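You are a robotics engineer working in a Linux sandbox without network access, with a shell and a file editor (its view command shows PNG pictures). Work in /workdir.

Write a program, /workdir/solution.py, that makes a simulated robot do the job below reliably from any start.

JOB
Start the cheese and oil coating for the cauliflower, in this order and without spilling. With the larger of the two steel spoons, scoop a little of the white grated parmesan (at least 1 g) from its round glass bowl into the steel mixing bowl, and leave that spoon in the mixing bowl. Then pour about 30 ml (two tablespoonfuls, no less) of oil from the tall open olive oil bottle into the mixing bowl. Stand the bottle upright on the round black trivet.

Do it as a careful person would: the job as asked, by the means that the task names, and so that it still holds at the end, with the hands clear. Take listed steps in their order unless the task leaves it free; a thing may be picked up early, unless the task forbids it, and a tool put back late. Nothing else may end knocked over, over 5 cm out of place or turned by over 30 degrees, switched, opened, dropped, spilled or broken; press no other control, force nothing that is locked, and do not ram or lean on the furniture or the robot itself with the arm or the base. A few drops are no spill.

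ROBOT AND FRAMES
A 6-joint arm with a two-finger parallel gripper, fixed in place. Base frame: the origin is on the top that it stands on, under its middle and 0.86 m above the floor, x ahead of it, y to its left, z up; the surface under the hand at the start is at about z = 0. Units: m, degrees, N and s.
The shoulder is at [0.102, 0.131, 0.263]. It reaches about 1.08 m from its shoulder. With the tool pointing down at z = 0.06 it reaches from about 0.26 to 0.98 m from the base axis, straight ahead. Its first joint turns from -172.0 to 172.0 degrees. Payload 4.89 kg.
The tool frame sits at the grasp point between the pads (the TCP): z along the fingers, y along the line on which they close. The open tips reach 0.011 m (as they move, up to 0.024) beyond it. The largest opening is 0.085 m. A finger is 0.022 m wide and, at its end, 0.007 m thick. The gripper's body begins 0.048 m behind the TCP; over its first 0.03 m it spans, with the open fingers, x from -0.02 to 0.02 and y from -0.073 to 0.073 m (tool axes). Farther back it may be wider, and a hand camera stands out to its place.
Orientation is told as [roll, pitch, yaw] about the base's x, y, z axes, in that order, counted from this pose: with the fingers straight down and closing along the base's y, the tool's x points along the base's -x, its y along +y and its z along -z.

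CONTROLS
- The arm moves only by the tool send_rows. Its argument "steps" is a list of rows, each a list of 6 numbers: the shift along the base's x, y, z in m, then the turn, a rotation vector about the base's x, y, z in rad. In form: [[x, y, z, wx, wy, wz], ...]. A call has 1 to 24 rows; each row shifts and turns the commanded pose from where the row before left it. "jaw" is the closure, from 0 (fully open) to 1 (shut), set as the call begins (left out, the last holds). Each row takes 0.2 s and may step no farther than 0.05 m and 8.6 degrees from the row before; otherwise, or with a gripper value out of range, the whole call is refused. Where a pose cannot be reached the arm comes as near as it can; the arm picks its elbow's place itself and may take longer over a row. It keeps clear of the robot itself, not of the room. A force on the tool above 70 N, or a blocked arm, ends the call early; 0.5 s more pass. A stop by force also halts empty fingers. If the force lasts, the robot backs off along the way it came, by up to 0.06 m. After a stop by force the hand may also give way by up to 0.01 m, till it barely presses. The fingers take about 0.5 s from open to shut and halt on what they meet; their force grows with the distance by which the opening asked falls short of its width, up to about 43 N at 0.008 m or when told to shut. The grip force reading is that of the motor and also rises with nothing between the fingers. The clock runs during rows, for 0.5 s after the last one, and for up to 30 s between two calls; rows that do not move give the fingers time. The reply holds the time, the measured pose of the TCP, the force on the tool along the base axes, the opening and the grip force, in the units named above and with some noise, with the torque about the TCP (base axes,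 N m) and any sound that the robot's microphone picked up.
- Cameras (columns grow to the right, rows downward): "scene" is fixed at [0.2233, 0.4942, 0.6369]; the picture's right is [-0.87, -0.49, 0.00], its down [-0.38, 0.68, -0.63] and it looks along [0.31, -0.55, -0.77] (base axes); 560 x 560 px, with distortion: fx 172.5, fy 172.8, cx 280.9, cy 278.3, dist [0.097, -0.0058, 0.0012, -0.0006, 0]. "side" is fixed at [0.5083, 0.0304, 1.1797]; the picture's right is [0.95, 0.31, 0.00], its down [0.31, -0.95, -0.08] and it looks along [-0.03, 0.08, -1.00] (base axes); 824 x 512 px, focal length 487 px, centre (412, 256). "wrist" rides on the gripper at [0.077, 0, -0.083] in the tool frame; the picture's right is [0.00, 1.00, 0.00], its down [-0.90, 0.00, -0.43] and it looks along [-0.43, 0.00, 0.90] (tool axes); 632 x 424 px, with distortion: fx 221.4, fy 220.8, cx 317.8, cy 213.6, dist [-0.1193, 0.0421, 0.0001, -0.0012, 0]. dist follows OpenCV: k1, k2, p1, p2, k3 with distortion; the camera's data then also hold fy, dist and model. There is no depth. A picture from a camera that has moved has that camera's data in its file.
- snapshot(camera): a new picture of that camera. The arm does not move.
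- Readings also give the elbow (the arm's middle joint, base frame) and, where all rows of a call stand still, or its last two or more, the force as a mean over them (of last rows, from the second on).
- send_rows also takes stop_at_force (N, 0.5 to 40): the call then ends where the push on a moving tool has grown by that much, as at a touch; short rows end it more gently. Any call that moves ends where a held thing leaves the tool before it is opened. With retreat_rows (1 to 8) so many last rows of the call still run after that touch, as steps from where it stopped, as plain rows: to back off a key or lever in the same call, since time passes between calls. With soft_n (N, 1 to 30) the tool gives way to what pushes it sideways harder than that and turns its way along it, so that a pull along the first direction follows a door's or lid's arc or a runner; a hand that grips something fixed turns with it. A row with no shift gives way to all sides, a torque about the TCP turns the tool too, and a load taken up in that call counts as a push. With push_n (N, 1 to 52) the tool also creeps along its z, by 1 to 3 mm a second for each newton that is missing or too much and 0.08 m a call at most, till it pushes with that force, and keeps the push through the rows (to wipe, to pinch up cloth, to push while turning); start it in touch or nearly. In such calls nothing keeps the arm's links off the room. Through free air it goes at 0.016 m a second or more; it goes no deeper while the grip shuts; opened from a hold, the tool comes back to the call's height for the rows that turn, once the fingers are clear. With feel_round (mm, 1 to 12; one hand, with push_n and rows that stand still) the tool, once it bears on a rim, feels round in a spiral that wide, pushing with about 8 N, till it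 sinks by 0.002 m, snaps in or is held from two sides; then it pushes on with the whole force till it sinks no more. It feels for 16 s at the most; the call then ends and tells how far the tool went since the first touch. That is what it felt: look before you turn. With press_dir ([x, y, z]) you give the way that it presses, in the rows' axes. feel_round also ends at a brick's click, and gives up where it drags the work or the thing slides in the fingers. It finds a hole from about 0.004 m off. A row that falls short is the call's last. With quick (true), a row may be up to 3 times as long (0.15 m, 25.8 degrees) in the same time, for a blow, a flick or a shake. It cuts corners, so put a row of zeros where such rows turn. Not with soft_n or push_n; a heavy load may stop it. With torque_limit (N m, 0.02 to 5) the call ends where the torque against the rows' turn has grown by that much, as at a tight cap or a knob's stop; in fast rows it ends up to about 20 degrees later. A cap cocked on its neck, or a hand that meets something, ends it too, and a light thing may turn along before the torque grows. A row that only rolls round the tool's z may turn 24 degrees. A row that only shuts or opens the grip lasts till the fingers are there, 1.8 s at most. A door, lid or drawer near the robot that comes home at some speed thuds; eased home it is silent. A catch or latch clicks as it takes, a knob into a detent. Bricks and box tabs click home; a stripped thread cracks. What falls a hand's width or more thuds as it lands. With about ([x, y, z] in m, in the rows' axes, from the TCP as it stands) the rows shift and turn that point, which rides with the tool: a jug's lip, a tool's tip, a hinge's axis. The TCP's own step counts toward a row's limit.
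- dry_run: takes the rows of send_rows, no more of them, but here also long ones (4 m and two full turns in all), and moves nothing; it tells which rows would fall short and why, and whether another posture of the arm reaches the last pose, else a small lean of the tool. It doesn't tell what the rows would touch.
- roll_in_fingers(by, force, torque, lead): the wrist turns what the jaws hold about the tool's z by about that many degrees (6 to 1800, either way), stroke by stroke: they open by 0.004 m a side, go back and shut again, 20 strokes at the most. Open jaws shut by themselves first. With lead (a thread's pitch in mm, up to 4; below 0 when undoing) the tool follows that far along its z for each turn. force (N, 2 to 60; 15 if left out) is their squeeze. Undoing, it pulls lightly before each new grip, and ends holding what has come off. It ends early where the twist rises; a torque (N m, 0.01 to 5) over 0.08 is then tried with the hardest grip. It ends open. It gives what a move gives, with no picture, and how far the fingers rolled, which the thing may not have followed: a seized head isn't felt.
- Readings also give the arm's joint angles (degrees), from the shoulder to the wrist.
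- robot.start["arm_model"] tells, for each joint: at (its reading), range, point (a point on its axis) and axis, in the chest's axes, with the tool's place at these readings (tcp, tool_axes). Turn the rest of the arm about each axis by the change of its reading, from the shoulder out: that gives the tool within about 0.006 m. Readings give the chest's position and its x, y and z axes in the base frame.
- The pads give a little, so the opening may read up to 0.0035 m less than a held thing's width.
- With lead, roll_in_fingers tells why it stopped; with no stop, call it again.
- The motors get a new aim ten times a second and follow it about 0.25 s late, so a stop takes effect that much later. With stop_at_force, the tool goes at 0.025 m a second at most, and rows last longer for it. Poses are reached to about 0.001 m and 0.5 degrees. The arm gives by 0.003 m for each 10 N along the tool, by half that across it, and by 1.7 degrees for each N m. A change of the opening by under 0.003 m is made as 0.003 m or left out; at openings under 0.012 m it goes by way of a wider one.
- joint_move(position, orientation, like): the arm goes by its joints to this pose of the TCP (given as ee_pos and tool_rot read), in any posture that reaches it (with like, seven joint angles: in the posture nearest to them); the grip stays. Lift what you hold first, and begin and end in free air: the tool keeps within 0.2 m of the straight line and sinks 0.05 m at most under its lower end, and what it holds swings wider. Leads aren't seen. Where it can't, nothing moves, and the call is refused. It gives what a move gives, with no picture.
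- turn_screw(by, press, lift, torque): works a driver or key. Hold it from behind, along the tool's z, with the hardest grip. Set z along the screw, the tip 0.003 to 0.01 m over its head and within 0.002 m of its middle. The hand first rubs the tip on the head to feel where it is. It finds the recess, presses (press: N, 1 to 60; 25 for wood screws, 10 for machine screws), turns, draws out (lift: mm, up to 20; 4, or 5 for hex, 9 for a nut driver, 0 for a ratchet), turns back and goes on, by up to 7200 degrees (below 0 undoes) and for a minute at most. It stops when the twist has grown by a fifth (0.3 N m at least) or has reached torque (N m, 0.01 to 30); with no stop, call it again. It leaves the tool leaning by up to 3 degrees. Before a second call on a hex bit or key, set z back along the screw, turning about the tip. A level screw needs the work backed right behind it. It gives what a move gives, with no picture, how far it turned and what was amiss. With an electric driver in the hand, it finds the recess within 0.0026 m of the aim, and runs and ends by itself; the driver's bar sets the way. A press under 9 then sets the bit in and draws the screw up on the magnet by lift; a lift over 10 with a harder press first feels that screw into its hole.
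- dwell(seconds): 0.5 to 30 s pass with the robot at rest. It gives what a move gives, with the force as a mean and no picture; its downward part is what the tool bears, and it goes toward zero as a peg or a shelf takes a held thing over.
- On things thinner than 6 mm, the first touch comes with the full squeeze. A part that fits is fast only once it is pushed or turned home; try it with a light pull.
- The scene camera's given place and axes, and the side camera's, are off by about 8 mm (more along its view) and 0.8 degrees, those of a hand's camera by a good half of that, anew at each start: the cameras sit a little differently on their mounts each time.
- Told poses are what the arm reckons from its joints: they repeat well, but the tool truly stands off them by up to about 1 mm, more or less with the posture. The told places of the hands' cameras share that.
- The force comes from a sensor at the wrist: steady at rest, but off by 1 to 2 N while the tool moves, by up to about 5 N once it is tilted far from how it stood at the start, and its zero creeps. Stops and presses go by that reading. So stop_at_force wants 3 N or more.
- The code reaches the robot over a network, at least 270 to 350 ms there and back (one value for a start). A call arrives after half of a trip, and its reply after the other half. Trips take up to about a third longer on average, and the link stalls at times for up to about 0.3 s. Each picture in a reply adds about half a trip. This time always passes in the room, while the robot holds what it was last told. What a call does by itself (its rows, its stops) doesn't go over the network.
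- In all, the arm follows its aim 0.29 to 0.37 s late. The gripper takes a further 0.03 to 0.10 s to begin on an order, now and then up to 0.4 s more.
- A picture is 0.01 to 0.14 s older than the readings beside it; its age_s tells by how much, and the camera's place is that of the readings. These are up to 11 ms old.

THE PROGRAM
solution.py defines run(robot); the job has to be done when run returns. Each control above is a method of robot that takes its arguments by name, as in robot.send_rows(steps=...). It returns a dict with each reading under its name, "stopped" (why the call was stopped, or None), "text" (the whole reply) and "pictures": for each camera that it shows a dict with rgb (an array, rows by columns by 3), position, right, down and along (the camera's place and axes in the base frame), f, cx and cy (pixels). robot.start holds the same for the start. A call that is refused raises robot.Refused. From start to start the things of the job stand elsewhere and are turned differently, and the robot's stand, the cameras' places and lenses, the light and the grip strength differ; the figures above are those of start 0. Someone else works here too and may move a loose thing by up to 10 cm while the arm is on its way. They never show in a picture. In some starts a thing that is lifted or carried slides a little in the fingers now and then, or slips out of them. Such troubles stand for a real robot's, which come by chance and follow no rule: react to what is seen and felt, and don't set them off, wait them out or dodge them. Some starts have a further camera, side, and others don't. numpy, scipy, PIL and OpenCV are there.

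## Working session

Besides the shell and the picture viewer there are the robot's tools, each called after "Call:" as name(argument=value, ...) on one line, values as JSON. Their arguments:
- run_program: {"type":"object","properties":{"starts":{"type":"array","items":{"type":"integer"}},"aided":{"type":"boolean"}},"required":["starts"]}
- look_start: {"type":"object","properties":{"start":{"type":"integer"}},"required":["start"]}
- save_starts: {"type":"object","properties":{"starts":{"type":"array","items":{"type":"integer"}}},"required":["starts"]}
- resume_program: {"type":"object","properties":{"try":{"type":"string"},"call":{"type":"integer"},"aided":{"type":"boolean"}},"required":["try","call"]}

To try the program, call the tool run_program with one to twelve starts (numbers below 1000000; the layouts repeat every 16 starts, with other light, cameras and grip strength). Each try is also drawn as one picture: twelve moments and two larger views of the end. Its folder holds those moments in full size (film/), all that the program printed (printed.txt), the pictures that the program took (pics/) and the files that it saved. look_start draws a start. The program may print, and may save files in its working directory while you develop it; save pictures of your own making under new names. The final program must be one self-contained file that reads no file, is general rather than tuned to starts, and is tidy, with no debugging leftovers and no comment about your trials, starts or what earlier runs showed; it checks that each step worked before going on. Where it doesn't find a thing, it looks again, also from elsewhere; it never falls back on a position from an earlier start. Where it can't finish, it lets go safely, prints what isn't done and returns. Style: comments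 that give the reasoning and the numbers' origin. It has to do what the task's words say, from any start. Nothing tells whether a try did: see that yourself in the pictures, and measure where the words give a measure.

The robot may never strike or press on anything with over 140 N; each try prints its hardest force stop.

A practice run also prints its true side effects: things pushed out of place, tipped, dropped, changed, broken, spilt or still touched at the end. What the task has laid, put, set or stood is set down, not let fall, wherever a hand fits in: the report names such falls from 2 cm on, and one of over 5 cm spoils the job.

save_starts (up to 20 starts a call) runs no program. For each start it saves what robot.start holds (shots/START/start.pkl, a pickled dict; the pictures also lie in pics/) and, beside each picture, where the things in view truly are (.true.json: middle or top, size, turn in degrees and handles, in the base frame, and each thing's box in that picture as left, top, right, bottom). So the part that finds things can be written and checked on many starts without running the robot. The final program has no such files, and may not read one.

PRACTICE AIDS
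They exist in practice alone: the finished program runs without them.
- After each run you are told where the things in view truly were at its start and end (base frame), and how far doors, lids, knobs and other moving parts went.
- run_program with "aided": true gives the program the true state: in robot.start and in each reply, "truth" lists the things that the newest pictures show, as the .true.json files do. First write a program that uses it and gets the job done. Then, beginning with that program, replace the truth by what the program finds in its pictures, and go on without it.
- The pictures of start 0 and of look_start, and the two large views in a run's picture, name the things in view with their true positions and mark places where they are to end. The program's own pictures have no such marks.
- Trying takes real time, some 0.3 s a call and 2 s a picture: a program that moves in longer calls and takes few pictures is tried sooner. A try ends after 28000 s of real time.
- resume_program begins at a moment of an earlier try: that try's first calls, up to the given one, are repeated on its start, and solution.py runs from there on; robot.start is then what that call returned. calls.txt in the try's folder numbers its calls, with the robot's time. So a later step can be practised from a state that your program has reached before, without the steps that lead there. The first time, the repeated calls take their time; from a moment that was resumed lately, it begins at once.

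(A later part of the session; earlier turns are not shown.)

```bash
cd /workdir/dev; sed -n 340,670p p2_vis.py
```

```text
    """1 for white food, 0 for what is less than half as bright in its weakest colour."""
    return np.clip((read(view.rgb, pixels).min(-1) / view.white - 0.5) / 0.3, 0, 1)


def stands_out(view, pixels, step):
    """1 where the picture differs from the median colour round it: on small things, not along big edges."""
    colour = (45 * np.log(read(view.rgb, pixels) + 10)).astype(np.uint8)
    usual = cv2.medianBlur(colour, 2 * round(0.035 / step) + 1)
    return np.tanh(np.abs(colour - usual.astype(np.float32)).max(-1) / 45 / 0.2)


def gather(image, points, step, weights=1.0):
    """Weighted mean of a level grid's image over these points, with their origin at each cell."""
    cells = np.round(points[:, 1::-1] / step).astype(int)
    half = np.abs(cells).max()
    kernel = np.zeros((2 * half + 1,) * 2, np.float32)
    np.add.at(kernel, tuple(cells.T + half), weights / len(cells))
    return cv2.filter2D(image.astype(np.float32), -1, kernel, borderType=cv2.BORDER_CONSTANT)


def band(inner, outer):
    points = level_grid(np.zeros(3), outer, 0.001).reshape(-1, 3)
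    radii = np.linalg.norm(points, axis=1)
    return points[(radii >= inner) & (radii <= outer)]


def outline_map(edges, outline, step):
    """How well the edge directions fit the outline with its origin at each cell."""
    along = outline[:, 1] - outline[:, 0]
    expected = -np.exp(2j * np.arctan2(along[:, 1], along[:, 0]))
    return sum(gather(part(edges), outline.mean(1), step, part(expected)) for part in (np.real, np.imag))


def peaks(grid, scores, count=1, spacing=0.0):
    """Row and column of the highest cells that lie that far apart, but none on the robot's own foot."""
    scores = np.where(np.hypot(grid[..., 0], grid[..., 1]) > 0.2, scores, -np.inf)
    for _ in range(count):
        cell = np.unravel_index(np.argmax(scores), scores.shape)
        yield cell
        scores[np.linalg.norm(grid - grid[cell], axis=2) <= spacing] = -np.inf


def search_grid(centre, half, height, margin):
    step = float(np.clip(half / 100, 0.0015, 0.0025))     # about a pixel, in close and in far views
    return level_grid(flat(centre) + height * UP, half + margin, step), step


def standing(point, azimuth=0.0):
    return pose(flat(point), turn(UP, azimuth))


# ---------------------------------------------------------------- finding the things
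# Each finder searches a square round a centre and returns the thing's pose and a score.

def fit_rim(views, name, near, enough=0.6):
    return fit(lambda poses: outline_score(views, placed(poses, RIMS[name]), enough), standing(near),
               [0.002, 0.002, 0, 0, 0, 0], rounds=6)


def find_bowl(views, centre, half):
    grid, step = search_grid(centre, half, BOWL_HEIGHT, BOWL_RADIUS)
    scores = outline_map(from_above(views, grid, edge_direction), RIMS['mixing bowl'], step)
    return best_of(fit_rim(views, 'mixing bowl', grid[cell]) for cell in peaks(grid, scores, 3, 0.03))


def find_trivet(views, centre, half):
    """A ring whose inside is filled with parallel ribs."""
    grid, step = search_grid(centre, half, TRIVET_HEIGHT - 0.002, TRIVET_RADIUS)
    edges = from_above(views, grid, edge_direction)
    ribs = np.hypot(*(gather(part(edges), band(0, 0.07), step) for part in (np.real, np.imag)))
    cell = next(peaks(grid, outline_map(edges, RIMS['trivet'], step) + np.minimum(ribs, 0.4)))
    T, score = fit_rim(views, 'trivet', grid[cell])
    return T, score * min(1, ribs[cell] / 0.2)


def find_parmesan(views, centre, half):
    """A round white heap inside a glass rim. Salt, butter and timer are smaller or lack the rim."""
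    grid, step = search_grid(centre, half, HEAP_HEIGHT, GLASS_RADIUS)
    white = from_above(views, grid, whiteness)
    heap = gather(white, band(0.6 * HEAP_RADIUS, 0.9 * HEAP_RADIUS), step) - gather(white, band(0.044, 0.055), step)
    fits = [(fit_rim(views, 'parmesan', grid[cell]), heap[cell]) for cell in peaks(grid, heap, 4, 0.04)]
    return best_of((T, score * share) for (T, score), share in fits)


def find_cauliflower(views, centre, half):
    grid, step = search_grid(centre, half, 0.6 * CAULIFLOWER_HEIGHT, CAULIFLOWER_RADIUS)
    white = from_above(views, grid, whiteness)
    scores = gather(white, band(0, 0.065), step) - gather(white, band(0.085, 0.11), step)
    cell = next(peaks(grid, scores))
    return standing(grid[cell]), scores[cell]


def spoon_score(views, poses):
    """The worse of handle and bowl counts most, for many things have a long edge or a round one."""
    handle, bowl, around = (outline_score(views, placed(poses, part)) for part in (SPOON_HANDLE, SPOON_BOWL, ROUND_SPOON))
    return (handle + bowl + np.minimum(handle, bowl)) / 3 - np.maximum(around, 0)


def lying_spoons(views, centre, half):
    """Where the large spoon may lie flat: poses and scores, best first."""
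    grid, step = search_grid(centre, half, 0.009, SPOON_TIP[0])
    marks = from_above(views, grid, lambda view, pixels: stands_out(view, pixels, step))
    points = band(0, 0.12)
    outside = np.hypot(np.maximum(np.abs(points[:, 1]) - np.interp(points[:, 0], *SPOON_EDGE.T[:2]), 0),
                       np.maximum(np.abs(points[:, 0]) - SPOON_TIP[0], 0))
    parts = [points[(outside == 0) & part] for part in (points[:, 0] < 0.03, points[:, 1] > 0.008, points[:, 1] < -0.008)]
    parts.append(points[(outside > 0.007) & (outside < 0.02)])
    best, azimuths = np.full(marks.shape, -1.0), np.zeros(marks.shape)
    for azimuth in range(0, 360, 4):
        handle, left, right, around = (gather(marks, part @ turn(UP, azimuth).T, step) for part in parts)
        scores = np.sqrt(np.abs(handle * np.minimum(left, right))) - 1.5 * around
        azimuths[scores > best] = azimuth
        best = np.maximum(best, scores)
    best[np.linalg.norm(grid, axis=2) > 1.05] = -1        # fingers that point down reach no farther
    hits = []
    for cell in peaks(grid, best, 5, 0.03):
        T, score = fit_spoon(views, standing(grid[cell], azimuths[cell]), [0.003, 0.003, 0, 2, 0, 0], rounds=7)
        hits.append((T, score + best[cell]))
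    return ranked(hits)


def fit_spoon(views, start, slack, pivot=(0, 0, 0), rounds=9):
    return fit(lambda poses: spoon_score(views, poses), start, slack, pivot, rounds)


def leaning_spoon(views, name, bowl):
    """The spoon as it leans in a bowl, mainly by its handle: cheese and reflections may hide the rest."""
    def score(poses):
        handle, rest, around = (outline_score(views, placed(poses, part))
                                for part in (SPOON_HANDLE, SPOON_BOWL, ROUND_SPOON[ROUND_SPOON[:, 0, 0] < -0.02]))
        return handle + 0.4 * rest - np.maximum(around, 0)

    poses = all_moves(*bowl[:2], azimuth=np.arange(0, 360, 1.5))[:, None] @ all_moves(y=np.arange(-0.024, 0.025, 0.002))
    return fit_best(score, poses.reshape(-1, 4, 4) @ spoon_at(np.zeros(3), 0, *LEANING[name]),
                    [0.006, 0.001, 0.002, 1, 3, 0], on_spoon(-0.02), rounds=7)


def spoon_in_space(views, guess, first_view):
    """The spoon's whole pose from two views, for one that has fallen may lie tilted on other things.

    The view that gave the guess left the height open, so poses along its line of sight are tried.
    """
    ray = first_view.camera[:3, 3] - guess[:3, 3]
    tilts = all_moves(pitch=np.arange(-24, 25, 4))
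    poses = np.concatenate([shifted(guess, rise * ray / ray[2]) @ tilts for rise in np.arange(-0.012, 0.05, 0.002)])
    free, score = fit_best(lambda poses: spoon_score(views, poses), poses, [0.003, 0.002, 0.002, 1.5, 2, 8])
    lying = [fit_spoon(views, standing(guess[:3, 3], azimuth_of(guess[:3, 0])) @ rolled, [0.003, 0.003, 0, 2, 0, 0])
             for rolled in all_moves(roll=(0, -ROCKED, ROCKED), pivot=0.009 * UP)]
    return best_of([*lying, (free, 0.85 * score)])        # three more freedoms always fit a little better


def strayed(poses, last, pads):
    """How far the point between the pads has slid along the thing's x axis since the last pose (m)."""
    return np.abs(np.einsum('ni,ni->n', poses[:, :3, 0], apply(last, pads) - poses[:, :3, 3]) - pads[0])


def held_spoon(view, taken, last, pads):
    """The spoon's pose in the pads, which let it slide and pitch from how it was taken.

    Its mirror images and the rims under it offer false edges, so a pose near the last one is preferred.
    """
    def score(poses):
        angle = np.degrees(np.arccos(np.clip(poses[:, :3, 0] @ last[:3, 0], -1, 1)))
        return outline_score([view], placed(poses, SPOON_FRONT)) - 5 * strayed(poses, last, pads) - 0.002 * angle

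    pitches = all_moves(y=np.arange(-0.002, 0.0021, 0.001), pitch=np.arange(-10, 60, 1.5), pivot=pads)
    poses = taken @ pitches[:, None] @ all_moves(x=np.arange(-0.014, 0.015, 0.002))
    return fit_best(score, poses.reshape(-1, 4, 4), [0.001, 0.0005, 0, 0.3, 0.8, 0], pads, rounds=6)


def heap_on(view, spoon):
    """How much of the spoon's length (m) is heaped from side to side; its highlights are narrower.

    Cheese gathers at the tip. It is twice as bright as the bare steel behind it, and nearly white.
    """
    places = np.arange(0.04, 0.094, 0.001)
    halves = np.minimum(0.75 * np.interp(places, *SPOON_EDGE.T[:2]), 0.013)
    points = np.array([on_spoon(along) + 0.003 * UP + np.linspace(-half, half, 15)[:, None] * Y
                       for along, half in zip(places, halves)])
    bright = read(view.rgb, view.pixels(apply(spoon, points))).min(-1)
    least = max(1.5 * np.percentile(bright[places < 0.06], 30), 0.52 * view.white)
    return 0.001 * np.sum((bright > least).mean(1) > 0.75)


def dark_column(view, feet):
    """How much darker the picture is along upright lines over these feet than to both sides of them."""
    aside = np.cross(feet - view.camera[:3, 3], UP)
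    aside *= 0.055 / (np.linalg.norm(aside, axis=-1, keepdims=True) + 1e-6)
    darkness = cv2.erode(blur(np.log(view.rgb[..., [0, 2]].mean(2) + 10), 1), np.ones((3, 3)))    # wipes out the print
    total = seen = 0
    for height in np.linspace(0.02, 0.12, 6):
        pixels = [view.pixels(feet + height * UP + side * aside) for side in (-1, 0, 1)]
        left, middle, right = (read(darkness, place) for place in pixels)
        free = np.min([read(view.free, place) for place in pixels], 0)
        total, seen = total + free * np.clip(np.minimum(left, right) - middle, -0.2, 0.6), seen + free
    return total / 6, seen / 6


def bottle_score(views, poses):
    return outline_score(views, lambda view: bottle_outline(view, poses))


def fit_bottle(views, start, slack):
    return fit(lambda poses: bottle_score(views, poses), start, slack)


def find_bottle(views, centre, half):
    """The standing bottle: a dark column of oil in all views, and the contours of its glass."""
    grid = level_grid(flat(centre), half, 0.008)
    dark, seen = np.sum([dark_column(view, grid) for view in views], 0)
    scores = blur(dark / (seen + 0.5), 1)
    fits = [(fit_bottle(views, standing(grid[cell], azimuth), [0.006, 0.006, 0, 10, 0, 0]), scores[cell])
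            for cell in peaks(grid, scores, 3, 0.06) for azimuth in (0, 30, 60)]
    return best_of((T, score + darker) for (T, score), darker in fits)


def held_bottle(view, last, pads):
    """The bottle's pose in the pads, between which it can slide down and pitch.

    Coming nearer looks much like pitching, but nothing pushes it that way: a pose without it is preferred.
    """
    def score(poses):
        return bottle_score([view], poses) - 10 * strayed(poses, last, pads)

    slack = [0.001, 0.001, 0.002, 1, 1, 0]
    poses = last @ all_moves(pitch=np.arange(-8, 9), pivot=pads)[:, None] @ all_moves(z=np.arange(-0.1, 0.01, 0.001))
    return best_of([fit(score, last, slack, pads), fit_best(score, poses.reshape(-1, 4, 4), slack, pads)])


def contour_prints(view, poses):
    """For each pose, the run of brightness across each stroke of the bottle's contours, at even contrast."""
    ends = view.pixels(bottle_outline(view, poses))
    middle, across = ends.mean(-2, keepdims=True), np.diff(ends, axis=-2)[..., ::-1] * [-1, 1]
    across /= np.linalg.norm(across, axis=-1, keepdims=True) + 1e-6
    runs = read(blur(view.grey, 0.8), np.float32(middle + np.arange(-5, 6)[:, None] * across))
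    runs -= runs.mean(-1, keepdims=True)
    return read(view.free, middle) * runs / np.sqrt((runs ** 2).sum(-1, keepdims=True) + 0.02)


def track_bottle(view, last, pads, prints):
    """The held bottle's pose by the prints of an earlier picture, and their likeness (1 at best).

    Glass has several edges side by side, among which a fresh fit wanders by a millimetre, or some ml.
    """
    def score(poses):
        return (contour_prints(view, poses) * prints).sum((1, 2)) / (prints ** 2).sum()

    slides = all_moves(x=np.arange(-3, 4) / 1000, z=np.arange(-30, 5) / 1000, pitch=(-3, -1.5, 0, 1.5, 3), pivot=pads)
    return fit_best(score, last @ slides, [0.0005, 0, 0.0005, 0.5, 0.7, 0], pads)


# Each finder with the score that it must reach: about two thirds of what the true thing gets.
FINDERS = {'mixing bowl': (find_bowl, 0.38), 'parmesan': (find_parmesan, 0.2), 'trivet': (find_trivet, 0.3),
           'bottle': (find_bottle, 0.62)}
# Likewise for a spoon that lies, leans or is held, a near bottle, a rim under the hand and the oil's line.
LIES, LEANS, HELD, STANDS, RIM_SHOWS, OIL_SHOWS = 0.22, 0.34, 0.24, 0.27, 0.25, 0.3


# ---------------------------------------------------------------- the oil

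def oil_surface(view, bottle, last=None):
    """How high the oil stands over the foot's middle in the tilted bottle, and how clearly that shows.

    At 70 degrees or more it draws a line on the near wall above the labels, dark below and light above.
    Its line on the far wall looks alike, so both must fit. It is sought from 10 mm under to 5 mm over the last.
    """
    up, heights = bottle[2, :3], np.arange(LABEL_TOP + 0.004, 0.2, 0.001)
    step = 0.00002
    surfaces = heights.mean() * up[2] + np.arange(-0.024, 0.012, step)

    def rise(side, heights, pixel):
        """Nearly 1 where the brightness doubles within a pixel up one wall; pixel is its size there."""
        across = (surfaces[:, None] - up[2] * heights) / up[1]
        deep = side * bottle_hollow(heights, across)
        wall = np.stack(np.broadcast_arrays(deep, across - deep * up[0] / up[1], heights), -1)
        slope = gaussian_filter1d(read(view.grey, view.pixels(apply(bottle, wall))), pixel / step, axis=0, order=1)
        return np.tanh(5 * slope * pixel / step) * (np.abs(deep) > 0.015)

    near = rise(-1, heights, 0.00024).mean(1)
    far = maximum_filter1d(np.abs(rise(1, heights - 0.01, 0.0005)).mean(1), round(0.002 / step))    # refraction shifts it
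    likely = True if last is None else np.abs(surfaces - last + 0.0025) < 0.0075
    roughly = surfaces[np.argmax(likely * (near + 0.6 * far))]
    best = np.argmax(near * (np.abs(surfaces - roughly) < 0.001))
    return surfaces[best], near[best]


class Oil:
    """What the bottle holds and how it runs out, reckoned from its inner shape in small cells."""

    # The glass takes more room than its contours tell: a millimetre of the upright level is 2.5 ml, not 3.
    CELL, HOLDS = 0.0005, 0.84
    # The head is the ml that stand over the level at which the flow begins. Over a round lip the
    # stream grows with its square; RATE (1 / ml s) is the weir formula's for this mouth and surface.
    RATE = 0.0025

    def __init__(self):
        self.heights, self.across = np.meshgrid(np.arange(0.008, BOTTLE_HEIGHT, self.CELL), np.arange(-0.03, 0.03, self.CELL))
        self.cells = 2e6 * self.HOLDS * bottle_hollow(self.heights, self.across) * self.CELL ** 2
        self.poured, self.before = 0.0, None  # ml gauged as gone, and ml in the bottle before a portion yet to be gauged
        self.clinging = 45.0                  # ml that surface tension holds over the lip: a film of 4 mm

    def volume(self, up, surface):
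        """The ml under a surface; up is given in the bottle's axes."""
        return np.sum(self.cells * np.clip((surface - self.heights * up[2] - self.across * up[1]) / self.CELL + 0.5, 0, 1))

    def tilt_for(self, volume):
        """The tilt at which that volume reaches up to the lip."""
        tilts = np.arange(70, 100)
        kept = np.array([self.volume((0, -sin(tilt), cos(tilt)), BOTTLE_HEIGHT * cos(tilt) - MOUTH_RADIUS * sin(tilt))
                         for tilt in tilts])
        return np.interp(-volume, -kept, tilts)

    def head_for(self, portion, seconds):
        """The head of which that portion runs out in that time."""
        return portion / 2 + np.sqrt(portion ** 2 / 4 + portion / (self.RATE * seconds))

    def book(self, volume):
        """Count the last portion by the volume that is left, and return its ml."""
        portion, self.before = (self.before or volume) - volume, None
        self.poured += portion
        return portion

    def mend(self, measured, expected, seconds):
        """Mend most of the error in the head that a portion has shown."""
        lacking = self.head_for(expected, seconds) - self.head_for(max(measured, 0), seconds)
        self.clinging = np.clip(self.clinging + 0.6 * lacking, 0, 120)
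```

```bash
cd /workdir/dev; sed -n 1,440p p3_job.py
```

```text
# ---------------------------------------------------------------- moving and looking among the things

SEARCH = 0.13                                 # a thing may have been moved by 0.1 m since it was last seen
WORKSPACE = np.array([0.62, 0.0, 0.0]), 0.85  # middle and half side of a square over what the arm reaches
SIZES = {'mixing bowl': (BOWL_RADIUS, BOWL_HEIGHT), 'parmesan': (GLASS_RADIUS, GLASS_HEIGHT),
         'trivet': (TRIVET_RADIUS, TRIVET_HEIGHT), 'cauliflower': (CAULIFLOWER_RADIUS, CAULIFLOWER_HEIGHT),
         'bottle': (0.04, BOTTLE_HEIGHT), 'spoon': (SPOON_TIP[0], SPOON_TIP[2])}
ROBOT_FOOT = [(0.02, 0.0, 0.19, 0.11), (0.06, 0.0, 0.075, 0.33)]    # its plate and its column
ROOMY = 0.08                                  # a gap beyond this is worth no detour
# The wall and tall things stand 0.3 m or more behind the things of the job, and 0.65 m or more from
# the base. So the arm stays within a fence: 0.22 m round those things, and 0.6 m round the base.
FENCE_SIDES, FENCE_MARGIN, FENCE_RADIUS = heading(np.arange(0, 360, 15)), 0.22, 0.6
DOWNWARD = [fingers_down(azimuth, lean) for azimuth in range(0, 360, 20) for lean in (-15, 0, 15)]
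ATTEMPTS = 8
inverse = np.linalg.inv


def spoon_posts(spoon):
    return [(x, y, radius, z + radius) for x, y, z, radius in carried(spoon, WRAPS['spoon'])]


class Worker:
    """The arm with its camera, what it holds, where each thing was last seen, and what is left to do."""

    def __init__(self, robot):
        self.robot, self.arm = robot, Arm(robot)
        self.mount, self.places, self.overview = np.eye(4), {}, []
        self.fence = np.full(len(FENCE_SIDES), np.inf)
        self.load, self.homes = None, {}                  # the held thing, and where each thing was first taken
        self.grip = self.first_grip = np.eye(4)           # the tool's pose in its frame, now and when it was taken
        self.unladen = 0.0                                # the force sensor's reading before it was lifted
        self.cheese, self.furrows = 0.0, []               # g in the mixing bowl, and the strokes' directions
        self.todo = ['cheese into the bowl', 'spoon left in the bowl', 'oil into the bowl', 'bottle on the trivet']
        self.look()

    def place(self, name):
        return flat(self.places[name][:3, 3])

    def held(self):
        return self.arm.tool @ inverse(self.grip)

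    def done(self, step):
        self.todo = [other for other in self.todo if other != step]

    def blocking(self):
        return hand_parts(self.arm.gap) + [apply(inverse(self.grip), part) for part in HIDES.get(self.load, [])]

    def look(self):
        self.picture = self.robot.snapshot(camera='wrist')['pictures']['wrist']
        self.view = View(self.picture, self.mount, self.arm.tool, self.blocking())
        return self.view

    def view_of_load(self, **options):
        """The last picture again, without the mask over the held thing."""
        return View(self.picture, self.mount, self.view.tool, hand_parts(self.arm.gap), **options)

    def posts(self, without):
        """Upright cylinders round the robot's foot, the spoon and all that stands taller than the clutter."""
        posts = list(ROBOT_FOOT)
        for name in set(self.places) - {self.load, *without}:
            if name == 'spoon':
                posts += spoon_posts(self.places[name])
            elif SIZES[name][1] > CLUTTER:
                posts.append((*self.place(name)[:2], *SIZES[name]))
        return posts

    def swept(self, path):
        """Balls that wrap arm, hand and load along a path; None if the joints cannot follow it."""
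        balls = [hand_balls(self.arm.gap)] + ([carried(inverse(self.grip), WRAPS[self.load])] if self.load else [])
        angles = [joints_for(T, self.arm.posture) for T in path]
        if any(q is None for q in angles) or np.abs(np.diff(angles, axis=0)).max(initial=0) > 90:
            return None
        return np.vstack([np.vstack([links(q)[1], carried(T, np.vstack(balls))]) for T, q in zip(path, angles)])

    def room(self, path, without=(), floor=CLUTTER):
        """The least gap that is kept along a path; -1 if it is out of reach."""
        balls = self.swept(path)
        if balls is None:
            return -1.0
        return min(clearance(balls, self.posts(without), floor), np.min(self.fence - balls[:, :3] @ FENCE_SIDES.T - balls[:, 3:]))

    def route(self, goal, onward=()):
        """The lowest way to the goal that is as roomy as its ends, else the roomiest; None if all are tight.

        Evenly turning joints need not keep a load level, so ways that tip it by 10 degrees more are out.
        The arm must also be able to go on from there through the onward poses.
        """
        start, routes = self.arm.aim, []
        wanted = min(self.room([start]), self.room([goal]), ROOMY) - 0.005
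        for height, inward in ((0, 0), (0.2, 0), (0.28, 0), (0.36, 0), (0.44, 0), (0.3, 0.12), (0.44, 0.12)):
            if height == 0 or inward or height > min(start[2, 3], goal[2, 3]):
                up, over = (shifted(T, max(height - T[2, 3], 0) * UP - inward * flat(T[:3, 3])) for T in (start, goal))
                path = line(start, up)[1:] + swing(up, over, self.arm.posture)[1:] + line(over, goal)[1:]
                tilts = [tilt_of(T @ inverse(self.grip)) for T in path]
                gap = -1 if self.load and max(tilts) > max(tilts[0], tilts[-1]) + 10 else self.room(path)
                if gap > max(min(wanted, 0), -1):
                    routes.append((path, min(gap, max(wanted, 0))))
        return next((path for path, _ in ranked(routes)[:3] if self.arm.reaches([*path, *onward])), None)

    def travel(self, goal):
        path = self.route(goal)
        if path is None:
            raise NoRoom('there is no clear way for the arm')
        self.arm.go(path, speed=0.15 if self.load else 0.22)

    def choose(self, options, path_of, cost=lambda option: 0, **rules):
        """The option whose path has most room, less its cost; 100 degrees of joint travel cost 0.01 m."""
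        merits = []
        for option in options:
            path = path_of(option)
            gap = self.room(path, **rules)
            if gap > -0.01:                   # balls and cylinders are at least that much too big
                travel = np.abs(joints_for(path[0], self.arm.posture) - self.arm.joints).max()
                merits.append((option, min(gap, 0.035) - 1e-4 * travel - cost(option)))
        for option, _ in ranked(merits):
            path = path_of(option)
            if self.route(path[0], path):
                return option
        raise NoRoom('no pose of the arm has room for the next move')

    def survey(self):
        """Sweep the camera over the table from well above the bottle, and find the big things roughly.

        The hand stays within the fence's radius. Its height and lean alternate, for the calibration.
        """
        self.arm.go([shifted(self.arm.aim, (0.45 - self.arm.aim[2, 3]) * UP)])
        for azimuths in (np.linspace(70, -70, 6), np.linspace(-84, 84, 7)):
            self.overview = [self.look()]
            for count, azimuth in enumerate(azimuths):
                radius, height, lean = (0.5, 0.43, 12) if count % 2 else (0.45, 0.48, 0)
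                self.travel(pose(radius * heading(azimuth) + height * UP, fingers_down(azimuth, lean)))
                self.overview.append(self.look())
            calibrate(self.overview, self.mount)
            for name in [name for name in FINDERS if name not in self.places]:
                found, score = FINDERS[name][0](self.overview, *WORKSPACE)
                if score > FINDERS[name][1]:
                    self.places[name] = found
            if len(self.places) == len(FINDERS):
                break
        else:
            raise Trouble('not found: ' + ', '.join(set(FINDERS) - set(self.places)))
        extents = np.array([self.place(name) for name in FINDERS]) @ FENCE_SIDES.T
        self.fence = np.maximum(extents.max(0) + FENCE_MARGIN, FENCE_RADIUS)
        self.mind_cauliflower(self.overview)

    def mind_cauliflower(self, views):
        """It is the one tall thing that lies near enough to the parmesan for the hand to meet it."""
        found, score = find_cauliflower(views, self.place('parmesan'), 0.3)
        if score > 0.6:
            self.places['cauliflower'] = found

    def look_at(self, centre, radius, attitudes, near, tried=(), heights=(0.2, 0.26, 0.32)):
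        """Take a picture from a new pose in which a round patch shows past hand and load.

        Of such poses, sharp views count, and nearness to the pose that the work will start from.
        """
        patch = centre + np.vstack([size * heading(np.arange(0, 360, 24)) for size in (radius / 2, radius, radius + 0.04)])
        ticks = np.linspace(-0.3, 0.3, 11)
        eyes = box(ticks, ticks, heights)
        stands = np.array([pose(centre + eye - axes @ CAMERA, axes) for axes in attitudes for eye in eyes])
        in_tool = np.einsum('nji,nmj->nmi', stands[:, :3, :3], patch - stands[:, None, :3, 3])
        free = self.view.free_of([apply(self.view.tool, part) for part in self.blocking()])
        shown = read(free, self.view.pixels(apply(self.view.tool, in_tool))).mean(1)
        sharpness = np.tile(eyes[:, 2] / (eyes * eyes).sum(1), len(attitudes))      # 5 at best
        aligned = np.einsum('nij,ij->n', stands[:, :3, :3], near[:3, :3])           # 3 when alike, -1 when opposed
        merit = shown + 0.04 * sharpness + 0.03 * aligned - 0.5 * np.linalg.norm(stands[:, :3, 3] - near[:3, 3], axis=1)
        for T in stands[np.argsort(-merit)[:len(stands) // 3]]:
            eye = apply(T, CAMERA)
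            if all(np.linalg.norm(eye - view.told[:3, 3]) > 0.1 for view in tried) and self.room([T]) > 0.025:
                with suppress(NoRoom):
                    self.travel(T)
                    return self.look()
        raise NoRoom('there is no place to look from')

    def locate(self, name, near, attitudes=None):
        """Find a thing again close up, right before it is worked on. One that has moved gets a second look.

        Unless attitudes are given, the hand only turns about the upright, which keeps its load level.
        """
        (finder, least), (radius, height), tried = FINDERS[name], SIZES[name], []
        attitudes = attitudes or [turn(UP, by) @ near[:3, :3] for by in range(-60, 61, 15)]
        for _ in range(5):
            view = self.look_at(self.place(name) + height * UP, radius + 0.03 * len(tried), attitudes, near, tried)
            found, score = finder([view], self.place(name), SEARCH + 0.04 * len(tried))
            if score < least:
                tried.append(view)
                continue
            moved = np.linalg.norm(flat(found[:3, 3]) - self.place(name))
            self.places[name] = found
            if moved < 0.03:
                return
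        raise Trouble(f'the {name} was not found')

    def still_there(self, name):
        """Whether the last picture shows the thing's rim, or an arc of it, where it was. It refines the place."""
        found, score = fit_rim([self.view], name, self.place(name), enough=0.15)
        if score > RIM_SHOWS:
            self.places[name] = found
        return score > RIM_SHOWS

    def take(self, name, grip, least, most):
        """Shut the fingers and check by their opening that the thing is between them."""
        self.arm.grip(0)
        if not least < self.arm.gap < most:
            raise Mishap(f'the fingers shut to {1000 * self.arm.gap:.0f} mm, which is not the {name}')
        self.load, self.grip, self.first_grip, self.arm.holding = name, grip, grip, True
        self.unladen = self.arm.borne
        self.homes.setdefault(name, self.held())

    def let_go(self, opening):
        self.places[self.load], self.load, self.arm.holding = self.held(), None, False
        self.arm.grip(opening)

    def still_holds(self):
        """After a mishap: give the fingers time to shut again, then tell by their opening."""
        self.arm.holding = False
        self.arm.rest(1.0)
        if self.load and self.arm.gap < EMPTY:
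            self.places[self.load], self.load = standing(self.held()[:3, 3], azimuth_of(self.held()[:3, 0])), None
        self.arm.holding = bool(self.load)
        return self.arm.holding


# ---------------------------------------------------------------- the cheese

# The spoon balances about 0.01 m ahead of its middle. The pads take the handle just behind the
# middle, where it is 8 mm wide and arches 10 mm over the table, their tips 1.5 mm over the table.
# The other two holds only serve to fetch it from where a dish is in the fingers' way.
HOLDS, SPOON_OPENING = (-0.012, -0.04, 0.012), 0.024
SPOON_GRIP = pose(HOLDS[0] * X + 0.0023 * UP - TIP_REACH * fingers_down(180, -4)[:, 2], fingers_down(180, -4))
FINGER_TIPS = box((-0.011, 0.011), np.array([-1, 1]) * (SPOON_OPENING / 2 + 0.007), (TIP_REACH,))
# The tip's paths: m ahead of the bowl's middle, m over the table, and the spoon's pitch in degrees.
# Scooping enters steeply to clear the rim, sweeps just over the glass floor and levels up the far wall.
DIVE = [(0.02, 0.1, 0), (0.0, 0.08, 30), (-0.015, 0.06, 55), (-0.015, 0.035, 55)]
SCOOP = [DIVE[-1], (-0.012, 0.01, 55), (-0.002, 0.005, 45), (0.012, 0.005, 37), (0.024, 0.0075, 32), (0.032, 0.014, 27),
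         (0.037, 0.024, 22), (0.041, 0.037, 13), (0.04, 0.056, 0), (0.03, 0.07, -8), DIVE[0]]
# Grated cheese clings to a steep spoon, so it is tipped to 80 degrees with the tip under the rim.
# Drawing the tip back keeps the camera, which then hangs low, off the far rim.
DUMP = [(0.025, 0.125, 0), (0.02, 0.1, 0), (0.015, 0.07, 25), (-0.012, 0.06, 60), (-0.033, 0.064, 80)]
# It is let go with its tip on the floor and its handle as near the rim as the fingers allow.
LEAVE = [DUMP[-1], (0.0, 0.03, 55), (0.008, 0.009, 50)]
ENOUGH, WORTH_CARRYING = 1.5, 0.5             # g: the 1 g asked for with a margin for the estimate, and a third of it


def grams_in(heap):
    """A heap widens with the spoon as it grows. One of 20 mm is 40 shreds, 5 mm thick at 0.5 g per ml."""
    return 1.3 * (heap / 0.02) ** 2


def spoon_path(worker, bowl, keys, azimuth, veer=0):
    """The tool's poses for the spoon along the azimuth, while its tip runs across the bowl veered from that."""
    keys = np.array(keys)
    marks = np.linspace(0, len(keys) - 1, 3 * len(keys) - 2)
    rows = np.column_stack([np.interp(marks, np.arange(len(keys)), column) for column in keys.T])
    return [spoon_at(worker.place(bowl) + ahead * heading(azimuth + veer), azimuth, 0, height, pitch) @ worker.grip
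            for ahead, height, pitch in rows]


def over_spoon(spoon):
    """The tool's pose 0.1 m over its grip on a spoon that lies level at that pose's place."""
    return shifted(standing(spoon[:3, 3], azimuth_of(spoon[:3, 0])) @ SPOON_GRIP, 0.1 * UP)


def search_spoon(worker, around):
    """Find the large spoon round a place or further out. Returns the bowl that it leans in, or None.

    It is too thin to be told from other utensils in the survey's far views.
    """
    for spot in [around, around, *(around + 0.25 * heading(np.arange(0, 360, 60)))]:
        worker.places.pop('spoon', None)
        try:
            view = worker.look_at(spot, 0.18, DOWNWARD, pose(spot + 0.25 * UP, worker.arm.aim[:3, :3]), heights=(0.32, 0.38))
            guesses = [(None, *hit) for hit in lying_spoons([view], spot, 0.25)[:2] if hit[1] > 0.4]
            for bowl in LEANING:
                if np.linalg.norm(worker.place(bowl) - spot) < 0.2:
                    guess, score = leaning_spoon([view], bowl, worker.place(bowl))
                    if score > 0.7 * LEANS:
                        guesses.append((bowl, guess, 2 * score))
            for bowl, guess, _ in ranked(guesses):
                views = []
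                for side in (1, -1):          # from both sides of the handle, which gives its height
                    near = shifted(over_spoon(guess), side * 0.08 * flat(guess[:3, 1]))
                    views.append(worker.look_at(guess[:3, 3], SPOON_TIP[0], DOWNWARD, near, views))
                spoon, score = leaning_spoon(views, bowl, worker.place(bowl)) if bowl else spoon_in_space(views, guess, view)
                if score > (LEANS if bowl else LIES):
                    worker.places['spoon'] = spoon
                    return bowl
        except NoRoom:
            continue
    raise Trouble('the large spoon was not found')


def gauge_spoon(worker):
    """Measure in the last picture how the spoon sits in the pads, and return the grams on it."""
    view = worker.view_of_load(softness=1.2)  # so near, its edge is broad and mottled
    spoon, score = held_spoon(view, view.tool @ inverse(worker.first_grip), view.tool @ inverse(worker.grip),
                              on_spoon(worker.first_grip[0, 3]))
    if score < HELD:
        raise Mishap('the spoon is not seen in the fingers')
    worker.grip = inverse(spoon) @ view.tool
    return grams_in(heap_on(view, spoon))


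def check_hold(worker):
    """To scoop, the tip must be known to a few millimetres and the fingers must clear the glass."""
    distance, angle = apart(worker.grip, SPOON_GRIP)
    if distance > 0.018 or angle > 14:
        raise Mishap('the spoon sits badly in the fingers')


def grasp_spoon(worker, along):
    """Go down to the handle at that place and take it. Tells whether the fingers got there."""
    arm, spoon, pads = worker.arm, worker.places['spoon'], on_spoon(along)
    grip = shifted(SPOON_GRIP, (along - HOLDS[0]) * X)
    # A handle that is rolled by 14 degrees against the pads flips on edge; up to that they lay it flat.
    roll = Rotation.from_matrix(spoon[:3, :3]).as_euler('ZYX', degrees=True)[2]
    askew = all_moves(roll=-0.4 * roll, pivot=pads)[0]

    def descent(twist):
        """The last joint has a gap in its range; the closing fingers undo a small twist."""
        grasp = all_moves(azimuth=twist, pivot=apply(spoon, pads))[0] @ spoon @ askew @ grip
        grasp = shifted(grasp, max(0.0015 - apply(grasp, FINGER_TIPS)[:, 2].min(), 0) * UP)
        return line(shifted(grasp, 0.085 * UP), grasp)

    twist = worker.choose((0, 6, -6, 12, -12, 18, -18), descent, lambda twist: abs(twist) / 100,
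                          without=['spoon', 'mixing bowl'], floor=-1)
    worker.travel(descent(twist)[0])
    if spoon[2, 3] < 0.01:                    # in a bowl, too little of it shows for this check
        spoon, score = fit_spoon([worker.look()], spoon, [0.001, 0.001, 0, 0.7, 0, 0])
        if score < 0.8 * LIES:
            raise Mishap('the spoon is no longer where it lay')
    path = descent(twist)
    arm.follow(path, speed=0.025, stop_at_force=5)
    if arm.tool[2, 3] > path[-1][2, 3] + 0.004:
        arm.go(path[:1], speed=0.08)
        return False
    worker.take('spoon', shifted(grip, (arm.tool - spoon @ askew @ grip)[2, 3] * UP), EMPTY, 0.014)
    return True


def pick_spoon(worker):
    if not any(grasp_spoon(worker, along) for along in HOLDS):
        raise Mishap('the fingers do not get down to the spoon')
    worker.arm.go([shifted(worker.arm.aim, 0.1 * UP)], speed=0.08)
    worker.look()
    gauge_spoon(worker)


def lay_spoon(worker):
    """Lay the spoon where it first lay. The pads swing down round its tip, which levels one that hangs."""
    home = standing(worker.homes['spoon'][:3, 3], azimuth_of(worker.homes['spoon'][:3, 0]))
    reach = SPOON_TIP[0] - HOLDS[0]
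    path = [shifted(home @ SPOON_GRIP, reach * ((1 - cos(angle)) * home[:3, 0] + sin(angle) * UP) + 0.002 * UP)
            for angle in range(90, -1, -10)]
    worker.travel(shifted(path[0], 0.04 * UP))
    worker.arm.go(path[:1], speed=0.08)
    worker.arm.holding = False
    worker.arm.follow(path, stop_at_force=10)
    worker.grip = SPOON_GRIP
    worker.let_go(SPOON_OPENING)


def bring_over(worker, bowl, keys, veers, cost):
    """Carry the spoon to the start of a path in a bowl. Returns its azimuth and veer, and the grams on the spoon."""
    def plan():
        return worker.choose(list(product(range(0, 360, 10), veers)), lambda way: spoon_path(worker, bowl, keys, *way),
                             lambda way: cost(*way), without=[bowl], floor=-1)

    for _ in range(3):
        worker.locate(bowl, spoon_path(worker, bowl, keys, *plan())[0])
        gauge_spoon(worker)
        if bowl == 'parmesan':
            check_hold(worker)
            worker.mind_cauliflower([worker.view])
        way = plan()
        worker.travel(spoon_path(worker, bowl, keys, *way)[0])
        worker.look()
        grams = gauge_spoon(worker)
        if worker.still_there(bowl):
            return way, grams
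    raise Trouble(f'the {bowl} does not show under the spoon')


def scoop(worker):
    """Scoop till there is enough on the spoon to carry over."""
    def in_furrow(azimuth, veer):
        """The cheese does not run back, so a stroke must end 60 degrees beside the earlier ones."""
        return 1e-4 * abs(veer) + sum(0.04 * max(1 - abs(wrap(azimuth + veer - old)) / 60, 0) for old in worker.furrows)

    while len(worker.furrows) < ATTEMPTS:
        check_hold(worker)
        way, _ = bring_over(worker, 'parmesan', DIVE + SCOOP, (0, -35, 35) if worker.furrows else (0,), in_furrow)
        check_hold(worker)
        worker.arm.go(spoon_path(worker, 'parmesan', DIVE, *way), speed=0.1)
        worker.furrows.append(sum(way))
        worker.arm.go(spoon_path(worker, 'parmesan', SCOOP, *way), speed=0.045, spin=16)
        worker.look()
        if gauge_spoon(worker) >= WORTH_CARRYING:
            return
    raise Trouble('too little cheese stays on the spoon')


def tip_out(worker):
    """Tip the spoon over in the mixing bowl and count what has come off. Returns the spoon's azimuth."""
    def in_the_way(azimuth, _):
        """The handle will stand out over the rim, so it should be 0.05 m clear of the work with the bottle."""
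        spoon = spoon_at(worker.place('mixing bowl'), azimuth, *LEANING['mixing bowl'])
        return 0.5 * max(0.05 - clearance(later, spoon_posts(spoon), floor=-1), 0)

    arm, later = worker.arm, space_for_oil(worker)
    (azimuth, _), grams = bring_over(worker, 'mixing bowl', DUMP + LEAVE, (0,), in_the_way)
    path = spoon_path(worker, 'mixing bowl', DUMP, azimuth)
    arm.go(path[:7], speed=0.08, spin=25)
    worker.cheese += grams                    # it is under the rim now, and stays there if the spoon falls
    arm.go(path[7:], speed=0.08, spin=25)
    worker.look()
    if gauge_spoon(worker) > 0.1:
        arm.send([shifted(path[-1], by * UP) for by in (0.02, 0) * 4])
        worker.look()
        worker.cheese -= min(gauge_spoon(worker), grams)
    return azimuth


def leave_in_bowl(worker, azimuth):
    arm = worker.arm
    arm.go(spoon_path(worker, 'mixing bowl', LEAVE, azimuth), speed=0.04, spin=20)
    worker.let_go(SPOON_OPENING)
    arm.go([shifted(arm.aim, 0.02 * UP - 0.06 * arm.aim[:3, 2])], speed=0.08)
    worker.locate('mixing bowl', arm.aim, DOWNWARD)
    spoon, score = leaning_spoon([worker.view], 'mixing bowl', worker.place('mixing bowl'))
    if score < LEANS:
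        raise Mishap('the spoon is not seen in the mixing bowl')
    worker.places['spoon'] = spoon


def spoon_over(worker):
    """Go to and fro with the held spoon till enough cheese is in the mixing bowl, and leave it there."""
    while True:
```

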